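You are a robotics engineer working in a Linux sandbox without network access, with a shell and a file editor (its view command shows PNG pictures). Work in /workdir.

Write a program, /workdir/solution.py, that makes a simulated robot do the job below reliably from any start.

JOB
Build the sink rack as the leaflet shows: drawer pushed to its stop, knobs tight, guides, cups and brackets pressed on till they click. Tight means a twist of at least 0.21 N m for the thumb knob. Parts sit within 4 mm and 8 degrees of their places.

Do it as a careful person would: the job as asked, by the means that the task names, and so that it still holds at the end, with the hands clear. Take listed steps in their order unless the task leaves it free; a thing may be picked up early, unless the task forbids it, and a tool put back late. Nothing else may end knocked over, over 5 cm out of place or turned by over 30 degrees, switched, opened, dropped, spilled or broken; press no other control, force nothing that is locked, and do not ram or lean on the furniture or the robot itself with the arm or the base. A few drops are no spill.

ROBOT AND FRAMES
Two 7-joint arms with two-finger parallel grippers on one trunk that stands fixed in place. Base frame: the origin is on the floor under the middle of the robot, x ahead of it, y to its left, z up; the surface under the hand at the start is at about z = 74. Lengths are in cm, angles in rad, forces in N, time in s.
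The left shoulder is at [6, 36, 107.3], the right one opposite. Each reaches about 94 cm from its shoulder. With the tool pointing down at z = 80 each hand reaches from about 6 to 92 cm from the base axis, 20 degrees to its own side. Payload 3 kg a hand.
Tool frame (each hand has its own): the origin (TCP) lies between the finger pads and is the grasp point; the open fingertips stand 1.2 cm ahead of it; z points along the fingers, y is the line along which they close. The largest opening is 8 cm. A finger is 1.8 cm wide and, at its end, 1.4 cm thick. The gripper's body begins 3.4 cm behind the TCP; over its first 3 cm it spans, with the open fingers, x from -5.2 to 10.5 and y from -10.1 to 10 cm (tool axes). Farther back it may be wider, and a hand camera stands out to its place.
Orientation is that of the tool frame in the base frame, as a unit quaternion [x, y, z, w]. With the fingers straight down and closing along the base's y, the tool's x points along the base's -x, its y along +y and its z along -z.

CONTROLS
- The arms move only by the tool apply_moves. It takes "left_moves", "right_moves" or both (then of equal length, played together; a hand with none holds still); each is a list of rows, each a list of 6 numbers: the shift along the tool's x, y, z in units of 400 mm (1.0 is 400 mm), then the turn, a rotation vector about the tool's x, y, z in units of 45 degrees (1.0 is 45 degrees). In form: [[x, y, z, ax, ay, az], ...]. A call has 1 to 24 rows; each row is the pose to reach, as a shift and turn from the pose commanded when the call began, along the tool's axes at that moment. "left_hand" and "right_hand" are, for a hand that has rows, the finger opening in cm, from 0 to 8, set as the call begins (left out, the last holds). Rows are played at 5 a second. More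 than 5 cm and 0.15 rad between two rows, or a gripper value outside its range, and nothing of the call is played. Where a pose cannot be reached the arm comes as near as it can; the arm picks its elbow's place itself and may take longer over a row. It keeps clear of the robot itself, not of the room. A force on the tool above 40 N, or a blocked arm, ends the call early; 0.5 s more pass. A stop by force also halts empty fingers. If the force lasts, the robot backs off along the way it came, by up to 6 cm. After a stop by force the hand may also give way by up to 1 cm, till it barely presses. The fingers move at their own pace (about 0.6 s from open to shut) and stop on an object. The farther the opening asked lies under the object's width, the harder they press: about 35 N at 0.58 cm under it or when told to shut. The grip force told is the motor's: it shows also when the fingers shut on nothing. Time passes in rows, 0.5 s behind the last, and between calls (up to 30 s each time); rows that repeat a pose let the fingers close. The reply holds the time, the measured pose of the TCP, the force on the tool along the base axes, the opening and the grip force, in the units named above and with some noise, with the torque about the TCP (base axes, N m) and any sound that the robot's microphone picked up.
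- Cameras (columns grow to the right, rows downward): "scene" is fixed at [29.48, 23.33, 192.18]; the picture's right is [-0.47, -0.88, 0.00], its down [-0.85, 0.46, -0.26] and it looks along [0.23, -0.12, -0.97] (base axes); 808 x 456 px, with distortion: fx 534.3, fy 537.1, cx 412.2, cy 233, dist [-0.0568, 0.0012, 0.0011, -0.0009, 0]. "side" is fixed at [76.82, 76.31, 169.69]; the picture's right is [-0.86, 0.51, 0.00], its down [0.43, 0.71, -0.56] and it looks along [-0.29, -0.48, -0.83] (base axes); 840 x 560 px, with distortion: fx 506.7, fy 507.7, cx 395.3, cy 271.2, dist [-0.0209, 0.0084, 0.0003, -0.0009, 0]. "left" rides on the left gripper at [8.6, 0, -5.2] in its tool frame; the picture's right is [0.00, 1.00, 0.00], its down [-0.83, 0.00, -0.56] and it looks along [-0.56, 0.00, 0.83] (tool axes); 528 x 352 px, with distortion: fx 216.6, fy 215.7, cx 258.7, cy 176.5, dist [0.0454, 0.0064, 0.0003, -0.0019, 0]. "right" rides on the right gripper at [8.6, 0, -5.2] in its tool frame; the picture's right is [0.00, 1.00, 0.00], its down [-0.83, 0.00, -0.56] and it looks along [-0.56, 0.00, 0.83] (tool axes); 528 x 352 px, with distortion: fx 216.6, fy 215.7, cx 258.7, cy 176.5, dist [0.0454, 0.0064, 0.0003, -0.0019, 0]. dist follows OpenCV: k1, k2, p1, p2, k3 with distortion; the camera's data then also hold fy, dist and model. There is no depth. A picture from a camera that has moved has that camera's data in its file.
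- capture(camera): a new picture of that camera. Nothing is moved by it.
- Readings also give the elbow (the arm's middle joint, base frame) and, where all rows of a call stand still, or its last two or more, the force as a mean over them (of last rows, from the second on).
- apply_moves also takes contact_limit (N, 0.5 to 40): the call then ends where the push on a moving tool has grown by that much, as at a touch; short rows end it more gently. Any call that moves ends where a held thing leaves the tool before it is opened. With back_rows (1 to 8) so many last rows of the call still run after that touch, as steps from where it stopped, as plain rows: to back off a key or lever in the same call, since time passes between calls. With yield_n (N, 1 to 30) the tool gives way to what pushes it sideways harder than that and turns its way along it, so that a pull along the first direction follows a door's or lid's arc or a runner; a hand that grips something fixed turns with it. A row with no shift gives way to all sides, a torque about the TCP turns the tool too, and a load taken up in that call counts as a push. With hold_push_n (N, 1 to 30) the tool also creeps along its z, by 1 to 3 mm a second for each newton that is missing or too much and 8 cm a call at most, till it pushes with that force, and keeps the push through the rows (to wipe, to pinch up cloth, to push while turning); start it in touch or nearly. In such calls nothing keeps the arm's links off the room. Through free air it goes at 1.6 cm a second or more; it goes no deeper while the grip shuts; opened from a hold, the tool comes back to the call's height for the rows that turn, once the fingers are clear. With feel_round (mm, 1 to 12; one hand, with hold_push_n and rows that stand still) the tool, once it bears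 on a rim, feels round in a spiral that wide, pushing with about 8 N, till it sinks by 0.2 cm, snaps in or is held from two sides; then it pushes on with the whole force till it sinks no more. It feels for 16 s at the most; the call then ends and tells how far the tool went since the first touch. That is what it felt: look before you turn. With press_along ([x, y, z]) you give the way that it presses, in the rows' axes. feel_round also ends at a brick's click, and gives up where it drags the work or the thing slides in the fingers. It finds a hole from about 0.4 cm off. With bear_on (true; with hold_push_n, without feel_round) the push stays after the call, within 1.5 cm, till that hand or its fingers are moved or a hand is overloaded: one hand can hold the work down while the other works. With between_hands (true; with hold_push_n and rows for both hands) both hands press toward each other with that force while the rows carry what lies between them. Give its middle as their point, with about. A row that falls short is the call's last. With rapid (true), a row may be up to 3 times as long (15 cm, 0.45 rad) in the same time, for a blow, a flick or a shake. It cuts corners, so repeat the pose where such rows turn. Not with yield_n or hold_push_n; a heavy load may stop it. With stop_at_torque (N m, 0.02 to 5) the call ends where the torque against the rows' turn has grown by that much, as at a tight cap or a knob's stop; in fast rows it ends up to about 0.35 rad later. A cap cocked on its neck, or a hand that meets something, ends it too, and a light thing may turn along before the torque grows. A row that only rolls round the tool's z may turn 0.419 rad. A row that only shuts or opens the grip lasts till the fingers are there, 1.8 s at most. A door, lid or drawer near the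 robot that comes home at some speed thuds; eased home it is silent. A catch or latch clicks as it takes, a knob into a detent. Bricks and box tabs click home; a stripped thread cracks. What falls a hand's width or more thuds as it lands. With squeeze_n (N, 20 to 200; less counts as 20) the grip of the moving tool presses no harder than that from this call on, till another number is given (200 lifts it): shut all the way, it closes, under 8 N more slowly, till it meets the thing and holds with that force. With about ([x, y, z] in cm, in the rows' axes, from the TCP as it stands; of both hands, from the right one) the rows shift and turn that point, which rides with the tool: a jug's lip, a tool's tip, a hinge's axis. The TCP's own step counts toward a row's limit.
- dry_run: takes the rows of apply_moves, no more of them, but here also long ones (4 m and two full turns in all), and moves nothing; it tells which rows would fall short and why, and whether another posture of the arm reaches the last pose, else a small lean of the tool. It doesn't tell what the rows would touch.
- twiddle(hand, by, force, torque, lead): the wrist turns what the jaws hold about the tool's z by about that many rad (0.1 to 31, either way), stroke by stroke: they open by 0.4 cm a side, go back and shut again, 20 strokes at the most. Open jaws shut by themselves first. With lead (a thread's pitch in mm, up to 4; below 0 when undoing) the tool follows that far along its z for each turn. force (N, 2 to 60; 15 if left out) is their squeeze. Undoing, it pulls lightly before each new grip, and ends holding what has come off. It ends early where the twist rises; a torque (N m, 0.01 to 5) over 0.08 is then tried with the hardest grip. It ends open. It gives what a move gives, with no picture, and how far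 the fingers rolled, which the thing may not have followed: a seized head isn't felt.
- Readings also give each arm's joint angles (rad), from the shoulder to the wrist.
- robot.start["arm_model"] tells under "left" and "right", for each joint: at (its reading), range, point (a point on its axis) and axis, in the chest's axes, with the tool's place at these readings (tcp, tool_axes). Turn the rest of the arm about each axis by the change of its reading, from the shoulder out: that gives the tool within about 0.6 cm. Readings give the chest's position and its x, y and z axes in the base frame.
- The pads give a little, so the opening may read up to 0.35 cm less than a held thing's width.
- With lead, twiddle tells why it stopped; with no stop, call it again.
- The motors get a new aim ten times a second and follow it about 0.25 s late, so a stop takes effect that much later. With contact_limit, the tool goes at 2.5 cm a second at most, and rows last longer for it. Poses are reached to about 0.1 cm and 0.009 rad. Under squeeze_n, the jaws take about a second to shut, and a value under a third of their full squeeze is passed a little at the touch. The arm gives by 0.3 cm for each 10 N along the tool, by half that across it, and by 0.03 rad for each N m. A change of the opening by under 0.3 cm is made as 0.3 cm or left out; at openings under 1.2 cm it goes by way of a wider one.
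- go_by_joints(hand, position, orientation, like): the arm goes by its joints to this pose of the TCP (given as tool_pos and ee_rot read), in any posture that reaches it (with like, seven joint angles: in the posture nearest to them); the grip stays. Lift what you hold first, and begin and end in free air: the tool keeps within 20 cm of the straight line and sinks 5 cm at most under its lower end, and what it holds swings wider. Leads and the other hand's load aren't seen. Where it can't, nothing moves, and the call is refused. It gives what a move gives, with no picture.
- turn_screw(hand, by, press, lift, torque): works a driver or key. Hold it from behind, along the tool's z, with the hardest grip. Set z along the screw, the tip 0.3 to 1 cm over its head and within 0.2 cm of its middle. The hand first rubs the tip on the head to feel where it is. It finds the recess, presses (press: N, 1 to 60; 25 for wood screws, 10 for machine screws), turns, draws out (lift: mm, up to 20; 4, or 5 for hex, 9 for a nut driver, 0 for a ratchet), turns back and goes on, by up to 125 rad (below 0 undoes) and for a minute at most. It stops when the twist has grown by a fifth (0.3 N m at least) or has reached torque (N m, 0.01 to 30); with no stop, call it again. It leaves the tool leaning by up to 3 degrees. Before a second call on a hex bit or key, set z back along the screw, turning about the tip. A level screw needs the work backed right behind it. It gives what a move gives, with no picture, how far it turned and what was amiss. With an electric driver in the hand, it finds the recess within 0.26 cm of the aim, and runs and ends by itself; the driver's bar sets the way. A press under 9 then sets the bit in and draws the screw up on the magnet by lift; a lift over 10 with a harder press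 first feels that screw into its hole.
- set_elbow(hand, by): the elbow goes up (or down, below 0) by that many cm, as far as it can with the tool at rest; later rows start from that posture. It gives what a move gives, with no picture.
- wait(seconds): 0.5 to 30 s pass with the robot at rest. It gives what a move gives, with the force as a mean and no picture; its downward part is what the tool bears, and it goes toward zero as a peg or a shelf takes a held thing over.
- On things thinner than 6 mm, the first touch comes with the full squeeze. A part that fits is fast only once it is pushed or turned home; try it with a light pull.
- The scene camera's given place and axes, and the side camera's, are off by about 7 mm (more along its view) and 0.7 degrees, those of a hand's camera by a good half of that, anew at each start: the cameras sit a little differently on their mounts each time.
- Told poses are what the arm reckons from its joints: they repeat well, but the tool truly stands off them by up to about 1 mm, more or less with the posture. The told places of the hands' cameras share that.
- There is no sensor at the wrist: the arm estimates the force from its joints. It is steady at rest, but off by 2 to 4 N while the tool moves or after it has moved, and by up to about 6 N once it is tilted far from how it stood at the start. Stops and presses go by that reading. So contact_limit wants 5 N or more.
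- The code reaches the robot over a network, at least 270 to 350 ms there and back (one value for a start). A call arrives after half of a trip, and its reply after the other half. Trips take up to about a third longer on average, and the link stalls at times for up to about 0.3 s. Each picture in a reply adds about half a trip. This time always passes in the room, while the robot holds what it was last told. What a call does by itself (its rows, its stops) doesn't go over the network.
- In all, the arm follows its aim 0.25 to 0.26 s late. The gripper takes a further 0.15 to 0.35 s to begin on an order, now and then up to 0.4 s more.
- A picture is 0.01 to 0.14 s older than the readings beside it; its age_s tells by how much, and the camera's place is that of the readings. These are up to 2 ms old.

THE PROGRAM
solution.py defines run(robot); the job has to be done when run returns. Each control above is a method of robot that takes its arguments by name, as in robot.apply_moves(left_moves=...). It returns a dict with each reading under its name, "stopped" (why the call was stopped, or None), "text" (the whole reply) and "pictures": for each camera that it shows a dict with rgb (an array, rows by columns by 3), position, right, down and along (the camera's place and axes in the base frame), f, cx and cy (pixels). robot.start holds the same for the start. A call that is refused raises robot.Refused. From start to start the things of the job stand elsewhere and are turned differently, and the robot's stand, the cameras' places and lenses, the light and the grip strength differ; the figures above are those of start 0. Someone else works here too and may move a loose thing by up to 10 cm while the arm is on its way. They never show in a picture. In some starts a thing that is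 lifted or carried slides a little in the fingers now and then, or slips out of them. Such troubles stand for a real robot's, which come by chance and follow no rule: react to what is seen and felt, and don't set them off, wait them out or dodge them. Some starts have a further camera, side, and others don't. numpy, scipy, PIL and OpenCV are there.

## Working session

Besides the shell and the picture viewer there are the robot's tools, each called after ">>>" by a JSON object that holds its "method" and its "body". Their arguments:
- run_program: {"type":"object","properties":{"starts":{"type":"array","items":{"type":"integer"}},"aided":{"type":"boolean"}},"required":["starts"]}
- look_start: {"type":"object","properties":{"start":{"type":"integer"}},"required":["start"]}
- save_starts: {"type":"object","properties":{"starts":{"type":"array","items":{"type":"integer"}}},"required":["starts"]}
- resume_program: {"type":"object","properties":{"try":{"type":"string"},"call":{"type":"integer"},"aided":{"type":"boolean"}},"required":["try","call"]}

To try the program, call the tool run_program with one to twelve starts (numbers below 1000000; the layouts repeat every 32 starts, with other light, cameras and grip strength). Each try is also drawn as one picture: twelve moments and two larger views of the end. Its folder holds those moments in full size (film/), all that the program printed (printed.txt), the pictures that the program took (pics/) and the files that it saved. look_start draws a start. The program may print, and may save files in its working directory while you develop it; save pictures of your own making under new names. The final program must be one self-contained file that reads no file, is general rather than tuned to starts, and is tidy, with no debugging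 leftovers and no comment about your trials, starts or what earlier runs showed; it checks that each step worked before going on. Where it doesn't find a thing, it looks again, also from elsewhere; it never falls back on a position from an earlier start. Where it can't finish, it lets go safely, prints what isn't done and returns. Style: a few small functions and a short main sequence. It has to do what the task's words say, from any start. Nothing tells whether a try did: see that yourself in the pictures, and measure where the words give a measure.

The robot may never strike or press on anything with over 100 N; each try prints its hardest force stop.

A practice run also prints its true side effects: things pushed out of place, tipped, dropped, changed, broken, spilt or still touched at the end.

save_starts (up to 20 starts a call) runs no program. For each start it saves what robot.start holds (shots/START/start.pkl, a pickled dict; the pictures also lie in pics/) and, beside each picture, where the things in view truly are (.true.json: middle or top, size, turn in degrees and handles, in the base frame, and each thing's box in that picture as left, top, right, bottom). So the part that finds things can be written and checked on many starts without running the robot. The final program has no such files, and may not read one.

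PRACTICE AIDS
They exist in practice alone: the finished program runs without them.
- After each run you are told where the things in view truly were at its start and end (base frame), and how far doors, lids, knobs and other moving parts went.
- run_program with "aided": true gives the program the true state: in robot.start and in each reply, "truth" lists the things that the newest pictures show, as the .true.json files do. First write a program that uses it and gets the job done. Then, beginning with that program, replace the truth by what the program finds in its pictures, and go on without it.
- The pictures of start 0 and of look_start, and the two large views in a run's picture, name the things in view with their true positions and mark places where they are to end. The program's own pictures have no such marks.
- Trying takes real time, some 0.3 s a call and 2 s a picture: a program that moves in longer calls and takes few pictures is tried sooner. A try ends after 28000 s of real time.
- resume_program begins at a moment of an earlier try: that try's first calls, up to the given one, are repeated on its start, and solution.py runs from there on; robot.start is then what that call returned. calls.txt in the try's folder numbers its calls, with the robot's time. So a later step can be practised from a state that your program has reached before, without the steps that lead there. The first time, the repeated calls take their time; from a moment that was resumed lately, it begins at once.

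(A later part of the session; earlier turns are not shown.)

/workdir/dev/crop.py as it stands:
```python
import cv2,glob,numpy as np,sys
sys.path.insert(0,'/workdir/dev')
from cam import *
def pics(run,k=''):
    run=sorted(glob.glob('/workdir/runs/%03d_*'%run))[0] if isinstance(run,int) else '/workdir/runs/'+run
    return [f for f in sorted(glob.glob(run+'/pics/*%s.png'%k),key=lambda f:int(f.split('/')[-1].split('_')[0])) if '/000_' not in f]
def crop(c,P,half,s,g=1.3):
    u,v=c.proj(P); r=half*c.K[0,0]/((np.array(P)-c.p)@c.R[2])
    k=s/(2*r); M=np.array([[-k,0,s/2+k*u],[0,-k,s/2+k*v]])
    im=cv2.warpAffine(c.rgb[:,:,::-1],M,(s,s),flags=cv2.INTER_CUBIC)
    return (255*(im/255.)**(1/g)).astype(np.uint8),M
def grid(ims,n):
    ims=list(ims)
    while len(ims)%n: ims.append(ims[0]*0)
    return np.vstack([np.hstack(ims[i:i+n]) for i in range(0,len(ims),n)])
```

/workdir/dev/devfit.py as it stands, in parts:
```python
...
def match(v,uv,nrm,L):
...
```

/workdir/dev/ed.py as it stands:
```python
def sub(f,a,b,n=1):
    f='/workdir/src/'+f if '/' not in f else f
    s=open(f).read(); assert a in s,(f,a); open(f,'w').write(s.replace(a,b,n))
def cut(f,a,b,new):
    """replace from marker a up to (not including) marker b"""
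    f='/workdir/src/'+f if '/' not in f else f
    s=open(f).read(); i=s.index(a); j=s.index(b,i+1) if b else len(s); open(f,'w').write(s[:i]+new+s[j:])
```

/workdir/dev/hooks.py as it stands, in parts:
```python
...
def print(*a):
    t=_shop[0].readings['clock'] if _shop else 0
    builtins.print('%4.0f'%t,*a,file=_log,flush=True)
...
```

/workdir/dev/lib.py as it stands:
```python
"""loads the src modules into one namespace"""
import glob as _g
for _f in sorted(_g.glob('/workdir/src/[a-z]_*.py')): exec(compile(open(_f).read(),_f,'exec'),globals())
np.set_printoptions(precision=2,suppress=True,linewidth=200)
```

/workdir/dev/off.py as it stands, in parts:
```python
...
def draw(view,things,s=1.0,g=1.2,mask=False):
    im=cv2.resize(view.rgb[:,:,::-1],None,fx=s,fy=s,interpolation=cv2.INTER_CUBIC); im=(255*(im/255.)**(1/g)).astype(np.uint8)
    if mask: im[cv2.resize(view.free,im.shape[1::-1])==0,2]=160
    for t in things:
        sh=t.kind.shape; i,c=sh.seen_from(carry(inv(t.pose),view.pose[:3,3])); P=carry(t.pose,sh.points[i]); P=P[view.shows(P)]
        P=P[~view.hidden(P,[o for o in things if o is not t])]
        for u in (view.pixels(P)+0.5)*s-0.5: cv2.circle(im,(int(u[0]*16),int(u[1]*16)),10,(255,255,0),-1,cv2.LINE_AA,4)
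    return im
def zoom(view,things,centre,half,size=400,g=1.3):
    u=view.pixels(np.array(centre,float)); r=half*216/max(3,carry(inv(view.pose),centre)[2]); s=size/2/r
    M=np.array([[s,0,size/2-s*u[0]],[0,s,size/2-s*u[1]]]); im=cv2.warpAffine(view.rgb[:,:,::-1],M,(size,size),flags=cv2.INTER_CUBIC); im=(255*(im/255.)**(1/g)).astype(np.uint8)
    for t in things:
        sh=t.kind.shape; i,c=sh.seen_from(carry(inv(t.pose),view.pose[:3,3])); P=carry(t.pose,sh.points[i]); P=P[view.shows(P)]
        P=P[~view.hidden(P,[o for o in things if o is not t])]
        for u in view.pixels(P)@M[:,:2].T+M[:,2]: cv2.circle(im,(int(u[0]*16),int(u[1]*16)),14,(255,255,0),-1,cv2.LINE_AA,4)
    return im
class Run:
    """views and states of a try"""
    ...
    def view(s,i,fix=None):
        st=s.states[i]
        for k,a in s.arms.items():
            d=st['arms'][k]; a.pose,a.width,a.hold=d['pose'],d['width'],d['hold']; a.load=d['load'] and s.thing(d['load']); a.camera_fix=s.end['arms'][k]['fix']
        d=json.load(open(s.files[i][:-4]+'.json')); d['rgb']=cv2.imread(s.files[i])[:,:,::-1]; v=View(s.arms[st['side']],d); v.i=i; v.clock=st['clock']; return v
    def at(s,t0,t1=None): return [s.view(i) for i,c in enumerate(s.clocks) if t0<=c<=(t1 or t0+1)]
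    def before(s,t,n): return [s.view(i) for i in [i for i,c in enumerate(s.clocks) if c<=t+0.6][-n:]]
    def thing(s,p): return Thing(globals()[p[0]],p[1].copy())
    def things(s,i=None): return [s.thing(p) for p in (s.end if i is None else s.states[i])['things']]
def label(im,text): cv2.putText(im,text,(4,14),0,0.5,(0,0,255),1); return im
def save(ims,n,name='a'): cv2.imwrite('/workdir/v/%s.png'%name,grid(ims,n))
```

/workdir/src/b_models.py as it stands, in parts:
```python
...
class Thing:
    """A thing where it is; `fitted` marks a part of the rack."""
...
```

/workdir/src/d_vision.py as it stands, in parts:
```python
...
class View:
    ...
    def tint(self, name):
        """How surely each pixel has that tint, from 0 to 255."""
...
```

```bash
cd /workdir; cat > dev/lg.py <<'E'
import sys,glob,re
run,start=sys.argv[1:3]; t0=float(sys.argv[3]) if len(sys.argv)>3 else 0; t1=float(sys.argv[4]) if len(sys.argv)>4 else 1e9; w=int(sys.argv[5]) if len(sys.argv)>5 else 170
on=False
for l in open('/workdir/runs/%03d_start%s/log.txt'%(int(run),start)):
    m=re.match(r'\s*(\d+) ',l)
    if m: on=t0<=float(m.group(1))<=t1
    if on: print(re.sub(r' +',' ',l.rstrip())[:w])
E
python dev/lg.py 13 5 0 480 420
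```

```text
 49 gather base 0.49 [70.7 -3.9 75.9]
 49 gather drawer 0.38 [ 79.4 -28.6 76.9]
 49 gather shelf 0.4 [74.7 26.5 75.6]
 49 gather post 0.48 [62.8 36.1 81. ]
 49 gather post 0.46 [62.7 29.7 81. ]
 49 gather post 0.45 [62.7 23.3 81. ]
 49 gather post 0.39 [62.7 16.8 81. ]
 49 gather cup 0.55 [ 54. -12.7 76.5]
 49 gather cup 0.52 [ 63.3 -56. 76.4]
 49 gather rod 0.57 [ 60.5 -39.2 75.1]
 49 gather bracket 0.55 [ 52.7 -45.9 74.3]
 49 gather bracket 0.41 [107.7 -46.2 75.5]
 49 gather knob 0.44 [59.6 41.9 74.9]
 49 gather knob 0.47 [71.1 46.2 74.8]
 49 gather knob 0.41 [53.4 -2.3 75. ]
 49 gather knob 0.43 [52.7 28.9 75.7]
 49 gather guide 0.58 [ 81.5 -45.7 75.3]
 49 gather guide 0.52 [ 51.9 -37.2 74.2]
 107 right 5 0.56 [-0.15 -0.04 -0.25 -0.03 0.6 0.34] [70.76 -4.13 75.96]
 134 left 5 0.51 [-0.52 0.07 -0.22 -0.29 0.19 -0.24] [70.75 -4.11 75.94]
 147 inspect cup [ 53.9 -12.9 76.3] 2 0.57 [0.2 1.9]
 156 inspect cup [ 63.3 -56.5 76.3] 2 0.54 [0.2 2.8]
 164 inspect rod [ 60.5 -39.5 75.3] 2 0.63 [0.2 1.1]
 172 inspect bracket [ 52.7 -46.2 74.7] 2 0.76 [0.1 2.2]
 172 inspect bracket [107.9 -46.1 75.3] 0 0 True
 172 inspect bracket [107.9 -46.1 75.3] 0 0 True
 172 gather bracket 0.41 [ 88.8 -27.7 74.8]
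 186 inspect bracket [ 88.8 -27.7 74.8] 2 0.7 [ 2.8 179.8]
 200 inspect knob [59.7 41.5 75.1] 2 0.63 [0.3 2.8]
 207 inspect knob [71.3 45.8 75.1] 2 0.55 [0.3 1.8]
 216 inspect knob [53.6 -2.7 75.3] 2 0.58 [0.1 0.5]
 226 inspect knob [52.9 28.5 75.7] 2 0.57 [0.2 2.6]
 236 inspect guide [ 81.4 -45.9 75.3] 2 0.51 [ 0.8 111.1]
 244 inspect guide [ 52. -37.5 74.5] 2 0.55 [0.1 2.9]
 247 CHECKPOINT 0 94
 254 inspect guide [ 81.2 -45.7 75.8] 2 0.56 [0.4 1. ]
 254 pick guide [ 81.2 -45.5 75.6] right [0. 0. 2.3] 0.4 4.8 3.8 [ 0. 0.02 -1. ]
 258 front 0.45 [0.03 0.05]
 265 clasp right 1 0.93 29.7 [ 0.4 -1.5 1.5]
 268 held right 0.93 [0.73 0.61] [-0.04 0.01 -0.03 0.1 -0.34 0.03]
 268 options right 3.8 6.0 91
 273 held right 0.93 [0.77 0.74] [-0.12 0.01 -0.05 0.03 0.27 0.05]
 273 rack 0.62 [ 0.02 -0.03 -0.01 0.03 0.03 -0.02]
 276 held right 0.93 [0.73 0.58] [-0.12 0.01 -0.04 -0.05 0.27 -0.04]
 276 rack 0.6 [-0. 0.01 -0. 0.1 -0. -0.02]
 281 touch [0.72 0.18] [-1.2 -0.3 0.5] ose now lies on the row's line, as far along as the tool got
 281 lowered [0.07 0.01 0.62]
 283 STOP 114 stopped in row 4 (right hand): it sank and bears again, or is held from two sides; the commanded pose is now the measured one
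 283 press 10 {'feel_round': 4} clock: 283.1
left_tool_pos: [51.41, 27.5, 83.09]
left_ee_rot: [0.958, 0.257, 0.12, -0.029]
left_wrist_force: [0.6, -1.2, 2.8]
left_mean force: [0.4, -1.19, 2.94]
left_ft_torque: [0.24, 0.08, 0.24]
left_width: 8.01
left_grasp_force: 0.0
left_joint angles: [0.391, 0.23, -0.253, 2.597, -0.632, 0.154, -1.85]
left_elbow: [20.6, 32.21, 136.3]
right_tool_pos: [69.35, 4.7, 77.43]
right_ee_rot: [-0.065, 0.998, 0.0, 0.003]
right_wrist_force: [-1.2, -0.3, 0.6]
right_mean force: [-0.78, -1.31, 7.05]
right_ft_torque: [0.01, 0.26, 0.08]
right_width: 0.93
right_grasp_force: 29.8
right_joint angles: [-1.993, -1.354, 2.14, 1.15, 1.107, 1.161, 0.028]
right_elbow: [25.4, -9.82, 109.71]
right joints allow a turn about the tool's z of: [2.094, -3.84]
the right tool went since the first touch: [-0.06, 0.01, -0.71]
chest position: [0.01, 0.03, 107.29]
chest axes: [[1.0, 0.0, 0.0], [0.0, 1.0, -0.0001], [0.0, 0.0001, 1.0]]
heard: snap
stopped in row 4 (right hand): it sank and bears again, or is held from two sides; the commanded pose is now the measured one
 283 felt [ 0.02 0.05 -0.08]
 286 press 28 {} clock: 286.3
left_tool_pos: [51.34, 27.48, 83.12]
left_ee_rot: [0.958, 0.257, 0.12, -0.029]
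left_wrist_force: [0.4, -1.3, 2.8]
left_mean force: [0.47, -1.42, 2.89]
left_ft_torque: [0.23, 0.08, 0.23]
left_width: 8.01
left_grasp_force: 0.1
left_joint angles: [0.391, 0.23, -0.253, 2.597, -0.632, 0.154, -1.85]
left_elbow: [20.6, 32.21, 136.3]
right_tool_pos: [69.35, 4.7, 77.41]
right_ee_rot: [-0.065, 0.998, 0.001, 0.006]
right_wrist_force: [-13.6, -7.2, 28.8]
right_mean force: [-11.83, -6.37, 25.28]
right_ft_torque: [-0.06, 0.3, 0.05]
right_width: 0.93
right_grasp_force: 30.1
right_joint angles: [-1.993, -1.356, 2.14, 1.15, 1.11, 1.155, 0.028]
right_elbow: [25.4, -9.82, 109.71]
right joints allow a turn about the tool's z of: [1.92, -3.84]
chest position: [-0.09, -0.02, 107.3]
chest axes: [[1.0, 0.0, 0.0009], [0.0, 1.0, 0.0002], [-0.0009, -0.0002, 1.0]]
 286 pressed [ 0.02 0.05 -0.1 ]
 295 rack 0.55 [-0.02 -0.07 0. 0.03 -0. 0.2 ]
 295 check guide 0.59 [ 0.01 0.04 -0.07 0.79 -0.16 -0.37]
 297 CHECKPOINT 1 123
 305 inspect guide [ 51.9 -37.5 74.5] 2 0.64 [0. 0.]
 305 pick guide [ 51.9 -37.5 74.4] right [-0.9 -1.1 1. ] 0.4 11.3 2.9 [-0. 0. -1.]
 311 front 0.78 [0.03 0.13]
 317 clasp right 2 1.92 29.7 [-2.3 -0.8 1.2]
 320 held right 1.92 [0.74 0.56] [-0.07 0.02 0.03 0.09 0.2 0.36]
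 320 options right inf 8.0 90
 320 meeting 46 2.5 [58. 3. 92.] [[-0.47, 0.82, -0.32], [0.25, -0.22, -0.94]]
 335 held right 1.92 [0.19 0.13] [-0.04 0.02 0.01 0. 0.41 0.32]
 342 clasp left 1 0.96 30.0 [-1.2 -1.7 -1.3]
 346 held left 0.93 [0.55 0.56] [ 0.02 -0.02 0.03 0.08 -0.08 -0.15]
 350 options left inf 5.0 11
 350 meeting 52 3.5 [58. 0. 95.] [[-0.22, -0.72, -0.66], [-0.36, 0.69, -0.63]]
 365 held left 0.93 [0.63 0.6 ] [ 0.03 -0.01 0.01 0.28 -0.88 -0.02]
 372 clasp right 1 0.93 30.2 [-0.6 -1.1 1.1]
 376 held right 0.93 [0.63 0.58] [-0.01 0.01 -0.04 -0.5 -1.69 -0.07]
 381 options right 1.0 8.0 90
 384 held right 0.93 [0.71 0.61] [-0.01 -0. -0.06 -0.41 -2.5 0.15]
 384 rack 0.59 [ 0.01 -0.01 -0.03 0.01 -0.03 -0. ]
 388 held right 0.93 [0.73 0.7 ] [ 0.01 0. 0.06 -0.35 0.01 0.15]
 388 rack 0.57 [-0.01 -0.01 0.01 0.09 -0.02 0. ]
 392 lowered [0.04 0.01 0.09]
 396 press 28 {} clock: 395.7
left_tool_pos: [61.65, 11.12, 104.79]
left_ee_rot: [0.727, -0.548, 0.144, 0.387]
left_wrist_force: [0.8, -1.8, 0.7]
left_mean force: [0.8, -1.81, 0.63]
left_ft_torque: [0.39, 0.07, -0.06]
left_width: 1.65
left_grasp_force: 0.1
left_joint angles: [0.344, 0.274, -0.162, 1.873, 0.941, 1.293, 1.618]
left_elbow: [21.9, 31.7, 135.49]
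right_tool_pos: [71.76, -12.93, 77.6]
right_ee_rot: [-0.069, 0.998, -0.005, 0.007]
right_wrist_force: [-11.4, -3.3, 27.4]
right_mean force: [-9.85, -3.7, 25.44]
right_ft_torque: [0.45, 0.02, 0.05]
right_width: 0.93
right_grasp_force: 30.1
right_joint angles: [-1.986, -1.37, 1.979, 1.478, 1.309, 1.178, -0.367]
right_elbow: [25.71, -10.11, 110.4]
right joints allow a turn about the tool's z of: [2.443, -3.316]
chest position: [-0.08, 0.01, 107.3]
chest axes: [[1.0, 0.0, 0.0008], [0.0, 1.0, -0.0001], [-0.0008, 0.0001, 1.0]]
heard: snap
 396 pressed [ 0. 0.03 -0.02]
 404 rack 0.57 [ 0.01 0.06 0.02 -0.04 -0.03 0.1 ]
 404 check guide 0.72 [ 0.01 0.02 -0.13 -0.23 -0.09 0.01]
 406 CHECKPOINT 2 185
 412 inspect drawer [ 79.2 -29.6 76.9] 2 0.41 [5. 1.3]
 420 inspect drawer [ 74.6 -31.1 77.3] 2 0.53 [ 0. 179.9]
 430 inspect drawer [ 73. -31.2 77.3] 3 0.49 [0. 0.]
 430 pick drawer [ 72.9 -31.1 77.3] right [0. 6.4 5.1] 1.0 0.1 0.0 [-0. -0. -1.]
 436 front 0.39 [0.03 0. ]
 442 clasp right 0.25 0.27 30.2 [ 0. -0.2 3. ]
 445 held right 0.27 [0.38 0.35] [-0.07 0.01 -0.02 -0.01 0. -0.4 ]
 445 options right 0.1 inf 0
 452 held right 0.27 [0.37 0.34] [-0.09 0. -0.08 -0.16 -0.85 -0.22]
 452 rack 0.61 [-0.04 -0.01 0.02 -0.01 -0.01 -0.12]
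 456 held right 0.27 [0.39 0.33] [-0.1 0.01 -0.07 -0.7 -1.16 -0.2 ]
 456 rack 0.58 [ 0.01 0.01 0.02 -0.01 -0.01 0.05]
 462 lowered [-0.02 0.01 0.03]
 472 rack 0.54 [ 0.09 -0.01 -0.02 -0.05 0.09 0.02]
 472 check drawer 0.42 [-0.04 -0.08 -0.05 -0.24 0.23 -0.04]
 474 CHECKPOINT 3 224
```

View /workdir/runs/013_start5/film.png

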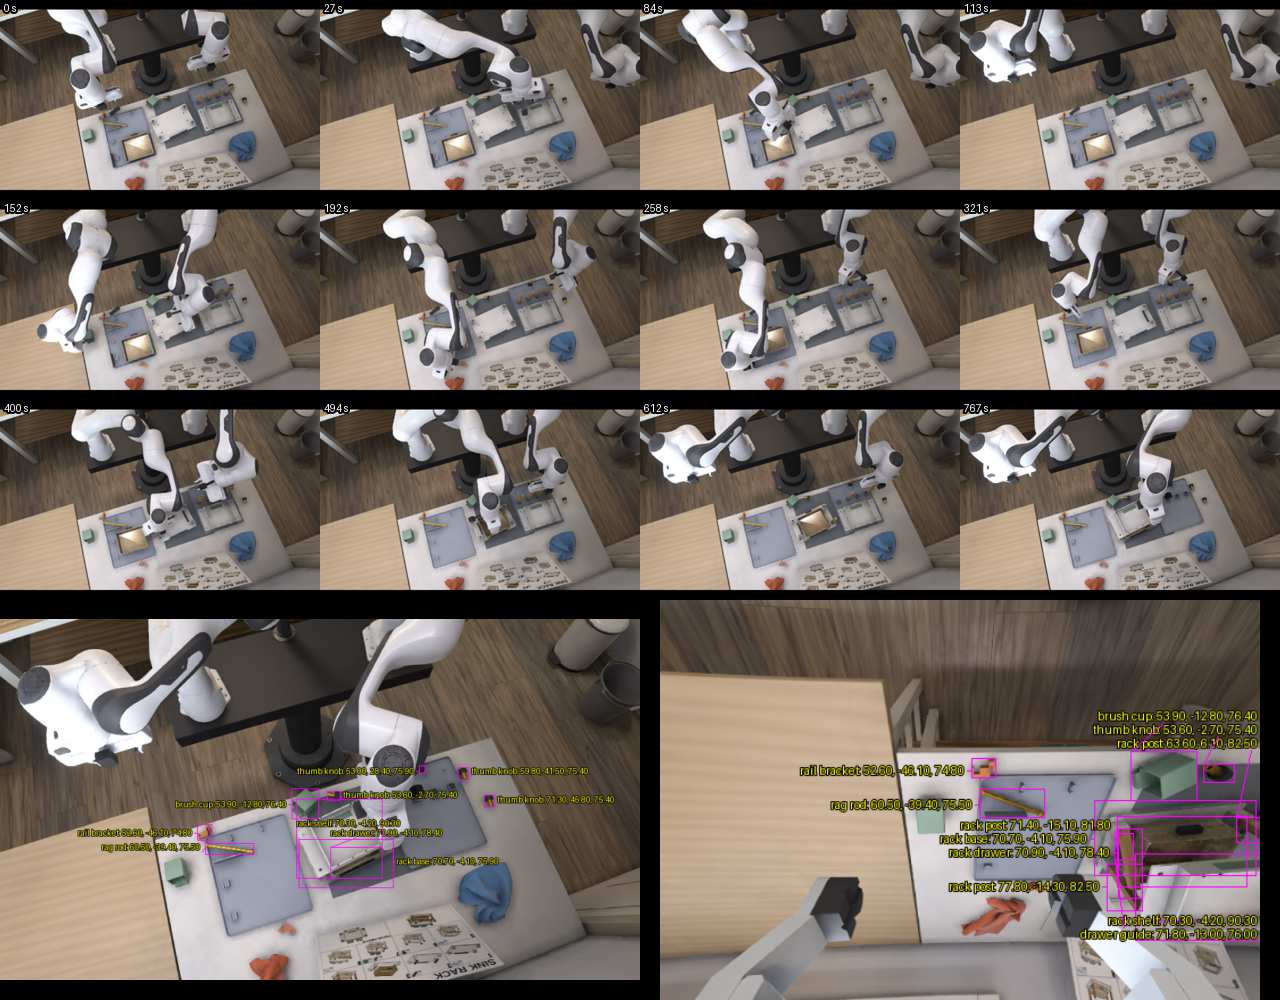

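```bash
cd /workdir; F='^(left|right)_|^chest|joints allow'; python dev/lg.py 13 5 474 800 170 | grep -Ev "$F"; echo; python dev/lg.py 13 2 270 800 | grep -Ev "$F"
```

```text
 474 CHECKPOINT 3 224
 481 inspect post [62.8 29.5 81.2] 2 0.55 [0.3 1.9]
 481 pick post [62.8 29.2 81.3] left [ 0. 0. 11.9] 0.7 0.0 0.0 [-0. -0. -1.]
 486 front 0.62 [0.02 0.6 ]
 492 clasp left 1.6 1.56 29.6 [ 1.3 -1.6 1.5]
 495 held left 1.56 [0.68 0.56] [-0.1 -0.02 -0.06 0.04 0.14 -0.04]
 495 options left 0.0 6.3 20
 503 held left 1.56 [0.7 0.45] [-0.11 -0.02 -0.04 0.08 0. -0.08]
 503 rack 0.46 [-0.06 -0.02 -0.02 -0. -0. 0.08]
 506 held left 1.56 [0.62 0.45] [-0.11 -0.02 -0.01 0.08 0.24 -0.08]
 506 rack 0.47 [-0.02 0.01 -0.03 -0.01 0.02 0.1 ]
 513 lowered [ 0.03 -0.02 0.09]
 516 press 12 {} clock: 516.2
 516 pressed [ 0.06 -0.02 0.07]
 524 rack 0.53 [-0.03 -0.01 0. -0.04 0.05 0.15]
 524 check post 0.59 [-0.03 -0.28 0.01 -0.62 0.04 -0.27]
 526 CHECKPOINT 4 253
 542 inspect post [62.8 16.6 81.4] 2 0.64 [0.1 2. ]
 542 pick post [62.9 16.5 81.3] right [ 0. 0. 11.9] 0.7 0.0 0.0 [ 0. -0. -1.]
 550 front 0.66 [0.03 0.3 ]
 557 clasp right 1.6 1.56 30.0 [-0.8 -1.4 2. ]
 560 held right 1.56 [0.69 0.44] [-0.05 0.01 -0.05 0.24 0.1 0.02]
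 560 options right 0.0 6.3 20
 564 held right 1.56 [0.75 0.64] [-0.07 0.01 -0.06 0.17 0.23 0.01]
 564 rack 0.47 [ 0.11 -0.15 -0.02 0. 0.01 -0.68]
 567 held right 1.56 [0.74 0.45] [-0.07 0.01 -0.06 0.14 0.2 0.04]
 567 rack 0.49 [-0. -0.02 -0.02 0.01 0.01 -0.13]
 574 lowered [ 0.06 -0.01 0.16]
 577 press 12 {} clock: 576.9
 577 pressed [ 0.06 -0.01 0.15]
 584 rack 0.5 [-0.02 0.03 0. -0.01 -0.02 0.38]
 584 check post 0.66 [ 0.16 -0.01 0.08 -0.23 0.07 -0.25]
 586 CHECKPOINT 5 284
 594 inspect post [62.9 35.7 81.4] 2 0.62 [0.4 0.6]
 594 pick post [62.9 35.7 81. ] left [ 0. 0. 11.9] 0.7 0.0 0.0 [-0. -0. -1.]
 599 front 0.64 [0.01 0.19]
 605 clasp left 1.6 1.56 30.0 [ 1.4 -1. 1.1]
 608 held left 1.56 [0.66 0.57] [-0.06 -0.02 -0.02 0.08 -0.25 0.02]
 608 options left 0.0 6.3 20
 616 held left 1.56 [0.41 0.36] [-0.03 -0.02 -0.01 0.1 2.4 0.03]
 616 rack 0.5 [ 0.02 -0.01 -0.03 0.01 0.02 0.36]
 619 held left 1.56 [0.48 0.47] [-0.08 -0.01 -0.02 0.15 -0.14 0.06]
 619 rack 0.47 [-0.04 0.02 -0.01 0.03 0.01 -0.01]
 626 lowered [ 0.07 -0.02 -0.05]
 629 press 12 {} clock: 629.4
 629 pressed [ 0.09 -0.05 -0.06]
 638 rack 0.45 [-0.02 0.01 0.02 -0.02 -0.01 -0.05]
 638 check post 0.55 [ 0.01 0.09 0.18 0.9 -0.08 -0.61]
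 640 CHECKPOINT 6 313
 646 inspect post [63. 22.9 81.4] 2 0.56 [ 0.4 178.4]
 646 pick post [62.9 22.9 81. ] left [ 0. 0. 11.9] 0.7 0.4 0.0 [-0. -0. -1.]
 650 front 0.64 [0.03 0.42]
 657 clasp left 1.6 1.56 30.4 [-0.1 -1.6 2. ]
 660 held left 1.56 [0.64 0.54] [-0.07 -0.01 -0.04 0.02 0.6 -0.06]
 660 options left 0.3 6.7 20
 664 held left 1.56 [0.42 0.49] [ 0.89 0. 3.01 0.12 -11.77 0.14]
 664 rack 0.36 [ 0.02 -0.09 -0.01 0.01 0. 0.13]
 666 held left 1.56 [0.46 0.47] [ 0.99 0. 3. 0.2 -10.39 0.26]
 666 rack 0.36 [-0.01 -0.02 0.03 -0. 0.05 -0.06]
 671 lowered [-1.25 0.22 3.24]
 691 press 10 {'feel_round': 4} clock: 690.9
left hand out of reach, approached as far as the arm can: row 4 (row 4: the arm is stretched; short by 0.0 cm and 0.0 rad)
the left tool went since the first touch: [0.04, -0.01, -0.17]
 691 felt [-1.25 0.26 -0.77]
 694 press 12 {} clock: 694.2
 694 pressed [-1.19 0.26 -0.77]
 702 rack 0.36 [-0.02 -0.05 -0. -0. 0. 0.01]
 702 check post 0.27 [-0.11 -0.04 -0.83 -0.93 3.29 -0.01]
 704 CHECKPOINT 7 343
 712 inspect shelf [75. 26.2 75.3] 2 0.38 [0.3 0.4]
 719 inspect shelf [74.9 26. 75.5] 2 0.37 [0.1 0. ]
 730 inspect shelf [74.9 26. 75.6] 3 0.42 [0.1 0. ]
 730 pick shelf [74.9 26. 75.6] left [ 0. -7.1 2.3] 0.9 0.0 0.0 [ 0. 0. -1.]
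 735 front 0.47 [0.05 0.02]
 742 clasp left 0.39 0.39 29.8 [-0.3 -2.2 2.2]
 745 held left 0.39 [0.42 0.42] [ 0.02 -0.02 -0.1 0.4 -1.2 -0.12]
 745 options left 0.0 inf 0
 749 held left 0.39 [0.26 0.25] [ 0.01 -0.01 -0.24 -0.2 -1.33 -0.34]
 749 rack 0.81 [ 0.06 0.08 0. -0. -0. -0.05]
 752 held left 0.39 [0.17 0. ] [ 0.03 -0.02 -0.31 -0.24 -1.03 -0.27]
 752 rack 0.77 [ 0.02 -0.01 0. -0. -0. 0.04]
 757 touch [1.02 0.96] [-0.6 -1.7 3.2] ose now lies on the row's line, as far along as the tool got
 757 lowered [-0.01 -0.02 0.92]
 764 rack 0.49 [-0.07 0.03 0. -0. -0. -0.14]
 764 check shelf 0.36 [ 0.02 0.22 0.96 0.52 -0.61 0.5 ]
 766 CHECKPOINT 8 380
 766 cpu 101

 277 inspect guide [ 73.5 -44.8 74.7] 2 0.59 [0.4 2.2]
 277 gather guide 0.57 [ 58.8 -45. 74.5]
 286 inspect guide [ 58.8 -45. 74.5] 2 0.54 [0.1 1. ]
 289 CHECKPOINT 0 114
 295 inspect guide [ 58.6 -45. 74.5] 2 0.54 [0.2 5.3]
 295 pick guide [ 58.5 -44.9 74.3] right [-1.2 -1.1 1. ] 0.7 8.5 1.6 [ 0.06 0.07 -1. ]
 298 front 0.75 [0.11 0.29]
 304 clasp right 2 1.9 31.8 [1.9 0.6 1.2]
 307 held right 1.9 [0.59 0.57] [-0.05 -0.03 0. -0.04 0.22 -0.01]
 307 options right inf 6.8 90
 307 meeting 49 2.7 [57. -7. 91.] [[-0.32, 0.85, -0.43], [0.2, -0.38, -0.9]]
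 321 held right 1.9 [0.16 0.17] [ 0.08 -0.06 -0.13 -0.91 0.06 0.43]
 329 clasp left 1 0.95 32.1 [-1. -0.3 0.6]
 333 held left 0.94 [0.68 0.68] [-0.02 -0.01 0.03 0.18 -0.39 -0.06]
 338 options left inf 3.8 2
 338 meeting 54 2.5 [ 64. -13. 93.] [[0.21, -0.28, -0.94], [-0.43, 0.9, -0.09]]
 338 STOP 144 stopped in row 1 (left hand): the held thing left the tool; the commanded pose is now the measured one
 338 0 the left arm was stopped: stopped in row 1 (left hand): the held thing left the tool; the commanded pose is now the measured one
 338 options left inf 3.8 2
 338 meeting 55 3.0 [51. 2. 99.] [[0.17, -0.33, -0.93], [-0.48, 0.87, -0.12]]
 352 held left 0.0 [0.07 0.13] [ 4.860e+00 -2.000e-02 5.700e-01 4.100e-01 5.816e+01 -1.400e-01]
 355 0 the guide is not in the left hand
 356 CHECKPOINT 1 153
 356 cpu 79
```

```bash
cd /workdir; F='^(left|right)_|^chest|joints allow'; python dev/lg.py 13 0 0 800 130 | grep -Ev "$F" | grep -Ev "held|knob|post|cup"; echo; python dev/lg.py 13 1 0 800 130 | grep -Ev "$F" | grep -Ev "held|knob|post|cup"
```

```text
 55 gather base 0.41 [57.9 16.4 75.9]
 55 gather drawer 0.33 [62.7 -9.4 77.4]
 55 gather shelf 0.28 [62.5 47.9 76. ]
 55 gather rod 0.47 [ 42.2 -12.9 76.6]
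 55 gather bracket 0.58 [49.2 -3.5 76. ]
 55 gather bracket 0.47 [ 72.9 -28.9 74.8]
 55 gather guide 0.58 [ 38.1 -31.7 74.5]
 55 gather guide 0.42 [61.3 -0.6 75.9]
 114 right 5 0.52 [ 0.21 -0.29 0.12 -0. 0.22 0.12] [57.71 16.56 75.96]
 144 left 5 0.52 [-0.08 -0.46 0.98 0.11 -0.06 -0.33] [57.7 16.53 75.97]
 179 inspect rod [ 41.8 -12.7 77.1] 2 0.55 [1.7 0.7]
 192 inspect bracket [49.1 -3.5 76.1] 2 0.61 [0.7 4.4]
 200 inspect bracket [ 73.4 -28.8 74.7] 2 0.66 [0.1 0.4]
 250 inspect guide [ 38.5 -32. 74.4] 2 0.55 [0.1 4.9]
 262 inspect guide [60.9 -0.9 76. ] 2 0.24 [ 6. 14.2]
 273 inspect guide [60.9 -0.9 76. ] 2 0.4 [ 4. 169.9]
 291 inspect guide [64.8 -0.4 76.2] 3 0.4 [ 1.8 172.3]
 296 CHECKPOINT 0 114
 311 inspect guide [ 38.5 -31.9 74.5] 2 0.6 [0. 0.4]
 311 pick guide [ 38.5 -31.9 74.5] left [-0.8 0. 1. ] 0.7 6.0 0.0 [ 0. -0. -1.]
 314 front 0.79 [0.02 0.14]
 320 clasp left 2 1.91 35.0 [ 2.9 0.9 -0.3]
 323 options left inf 6.1 91
 323 meeting 59 2.7 [ 54. -18. 90.] [[-0.19, -0.63, -0.76], [-0.36, 0.75, -0.55]]
 340 clasp right 1 0.93 34.8 [ 2.3 -2.7 -2.9]
 349 options right inf 3.0 0
 349 meeting 56 2.4 [ 66. -14. 92.] [[-0.25, 0.9, -0.35], [-0.29, -0.41, -0.86]]
 365 clasp left 1 0.93 35.2 [ 1.2 -0.4 0.8]
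 374 options left 0.0 6.0 91
 378 rack 0.58 [-0.03 0.04 0.01 0.06 0.03 0.09]
 380 rack 0.5 [ 0.01 0.01 -0. 0.11 -0.02 -0.03]
 385 lowered [ 0.03 -0.01 0.13]
 389 press 28 {} clock: 388.6
heard: snap
 389 pressed [0.02 0.01 0.01]
 397 rack 0.49 [ 0.01 -0.01 -0. 0.04 -0.02 -0.05]
 397 check guide 0.62 [ 0.01 0.08 -0.03 0.86 0.01 0.05]
 399 CHECKPOINT 1 176
 406 inspect guide [62.9 0.1 75.2] 2 0.4 [ 1.2 135.4]
 406 pick guide [62.9 0.4 76.2] left [0. 0. 1.4] 0.7 inf inf [ 0.3 0.43 -0.86]
 406 1 there is no way to take the guide
 415 inspect guide [62.9 0.4 76.2] 2 0.38 [ 2.4 156.8]
 415 pick guide [60.9 0.3 75.9] left [0. 0. 1.4] 0.7 inf 0.0 [ 0. -0. 1.]
 415 1 there is no way to take the guide
 419 CHECKPOINT 2 185
 419 cpu 87

 49 gather base 0.41 [55.5 2.9 75.9]
 49 gather drawer 0.41 [ 59.7 -23.9 77. ]
 49 gather shelf 0.34 [57.1 33.2 75.6]
 49 gather rod 0.52 [ 45.1 -35.8 75.2]
 49 gather bracket 0.66 [ 52.2 -43.4 74.8]
 49 gather bracket 0.5 [ 68.5 -49.8 74.8]
 49 gather guide 0.39 [ 55.4 -15.7 75.7]
 49 gather guide 0.4 [ 71.5 -22.9 74.5]
 111 right 5 0.52 [ 0.11 0.16 0.2 -0.31 -0. 0.15] [55.18 2.63 75.96]
 140 left 5 0.28 [ 0.05 -0.31 0.9 0.1 0.23 0.36] [55.07 2.66 75.91]
 173 inspect rod [ 44.6 -36.1 75.2] 2 0.6 [0.3 1.3]
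 180 inspect bracket [ 51.7 -43.4 74.8] 2 0.66 [0.2 0.7]
 188 inspect bracket [ 68.1 -50. 74.8] 2 0.69 [0.1 1.6]
 215 the left arm falls short
 343 inspect guide [ 55.3 -16. 75.5] 2 0.2 [ 8.4 167.9]
 351 inspect guide [ 55.3 -16. 75.5] 2 0.41 [ 11.2 109.7]
 370 inspect guide [ 66.4 -18.7 75.4] 3 0.35 [ 1.6 179.1]
 381 inspect guide [ 71.1 -23. 74.4] 2 0.55 [0.2 4. ]
 381 gather guide 0.39 [ 56.8 -15.2 75.6]
 406 inspect guide [ 56.8 -15.2 75.6] 2 0.36 [ 0.5 177.1]
 416 inspect guide [ 56.8 -15.4 75.2] 2 0.26 [ 8.6 89.5]
 438 inspect guide [ 51.8 -23.4 74.9] 3 0.37 [ 4. 179.9]
 438 gather guide 0.33 [ 60. -15.3 75.7]
 455 inspect guide [ 60. -15.3 75.7] 2 0.46 [ 1.1 176.3]
 458 CHECKPOINT 0 170
 468 inspect guide [ 70.9 -23.1 74.4] 2 0.57 [0. 0.2]
 468 pick guide [ 70.9 -23. 74.4] left [0. 0. 1.4] 0.7 inf 0.0 [ 0.92 -0.4 -0. ]
 468 0 there is no way to take the guide
 476 inspect guide [ 70.9 -23. 74.4] 2 0.61 [0. 0.3]
 476 pick guide [ 70.9 -23. 74.4] left [0. 0. 1.4] 0.7 inf 0.0 [ 0.92 -0.39 -0. ]
 476 0 there is no way to take the guide
 479 CHECKPOINT 1 180
 479 cpu 121
```

```bash
cd /workdir/dev; python - <<'E'
from ed import *
sub('/workdir/dev/off.py',"def thing(s,p): return Thing(globals()[p[0]],p[1].copy())","def thing(s,p): return Thing(globals()[p[0]],p[1].copy(),p[2])")
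open('off.py','a').write('''
def held(r,i):
    """the loads as known just after picture i"""
    st=r.states[i]; nx=r.states[min(i+1,len(r.states)-1)]; out=[]
    for k,d in st['arms'].items():
        if d['load']: out.append(Thing(globals()[d['load'][0]],d['pose']@(nx['arms'][k]['hold'] if nx['arms'][k]['load'] else d['hold'])))
    return out
def show(run,start,t0,t1,n=3,s=1.0,name='a',model=True,step=1):
    r=Run(run,start); ims=[]
    for v in r.at(t0,t1)[::step]:
        ims.append(label(draw(v,(r.things(min(v.i+1,len(r.states)-1))+held(r,v.i)) if model else [],s),'%d %s'%(v.clock,v.arm.side)))
    save(ims,n,name); return r
''')
sub('/workdir/dev/off.py',"a.pose,a.width,a.hold=d['pose']","a.pose,a.width,a.hold=d['pose']")
E
cat > sh.py <<'E'
from off import *
import sys
a=sys.argv[1:]; show(int(a[0]),int(a[1]),float(a[2]),float(a[3]),int(a[4]) if len(a)>4 else 3,float(a[5]) if len(a)>5 else 1.0,model=len(a)<7)
E
python sh.py 13 5 659 703
```

```text
(no output)
```

View /workdir/v/a.png

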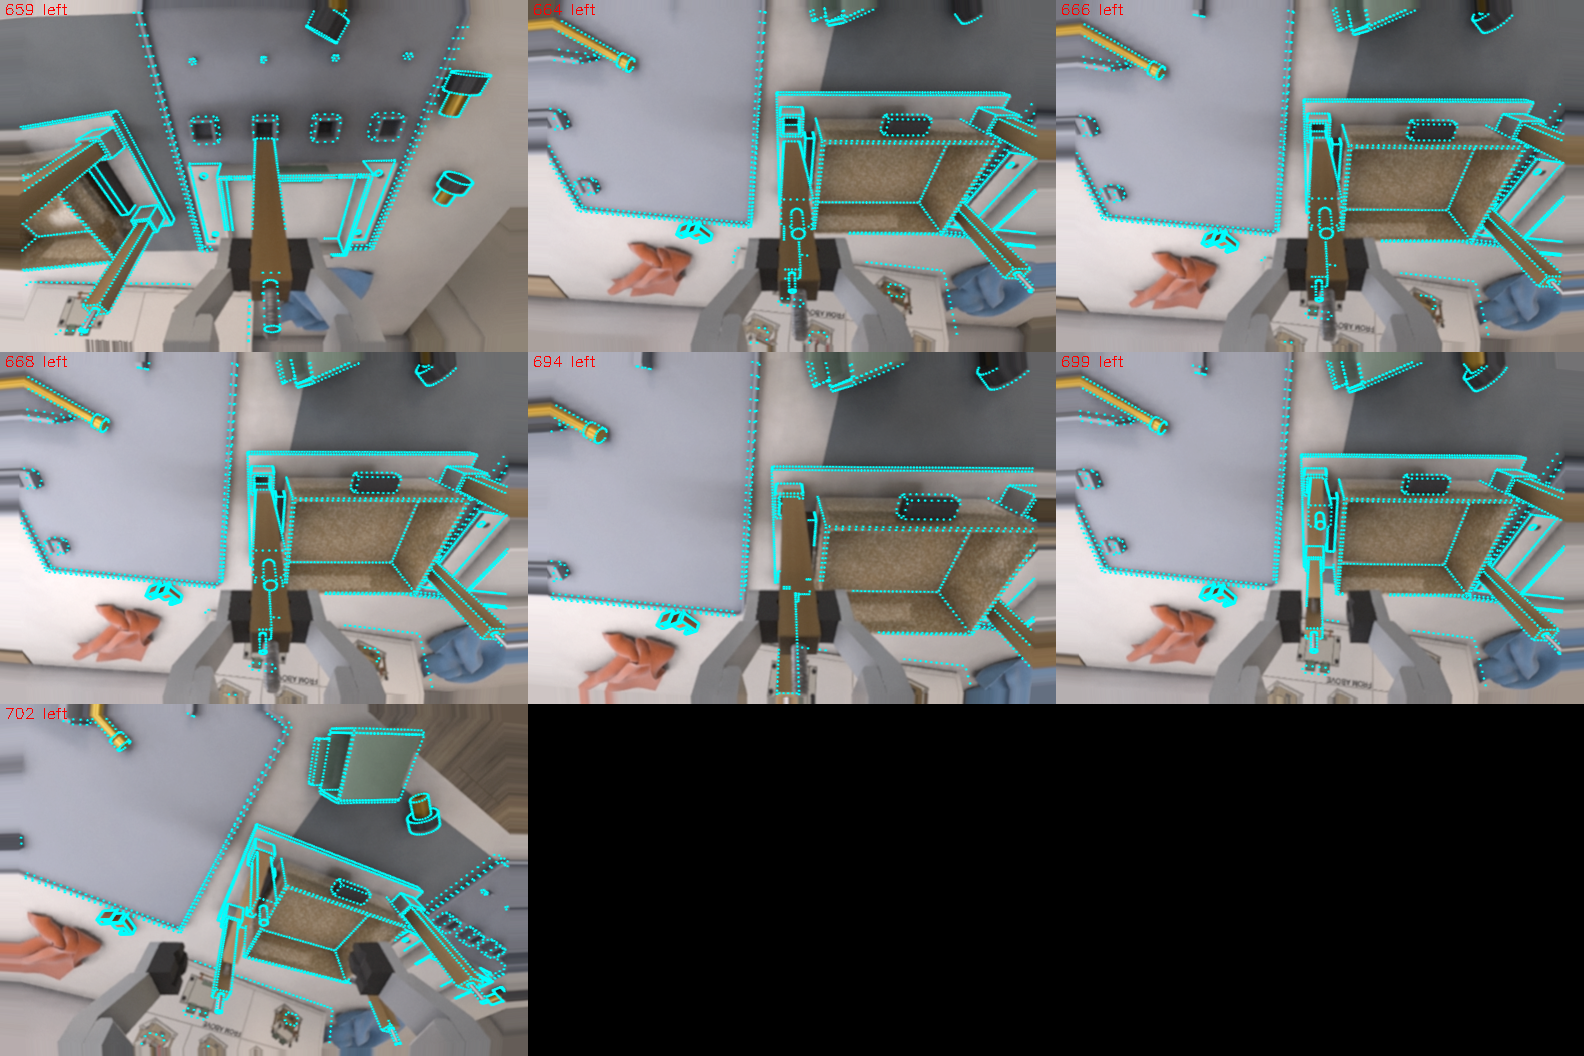

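```bash
cd /workdir/dev; python - <<'E'
from off import *
ims=[]
for s,t,c in((0,406,(62.9,0.1,75.2)),(1,351,(66,-18.7,75.4)),(1,455,(60,-15.3,75.7)),(1,468,(70.5,-26,74.5)),(0,250,(38.5,-32,74.4))):
    r=Run(13,s)
    for v in r.before(t,2):
        T=r.things(min(v.i+2,len(r.states)-1))
        ims.append(zoom(v,T,c,11,310))
        z=zoom(v,[],c,11,310); vv=copy.copy(v) if 0 else v
        rgb=v.rgb; v.rgb=np.dstack([v.tint('dark')]*3); ims.append(zoom(v,[],c,11,310)); v.rgb=rgb
save([ims[4*k+j] for j in range(4) for k in range(5)],5)
E
```

```text
(no output)
```

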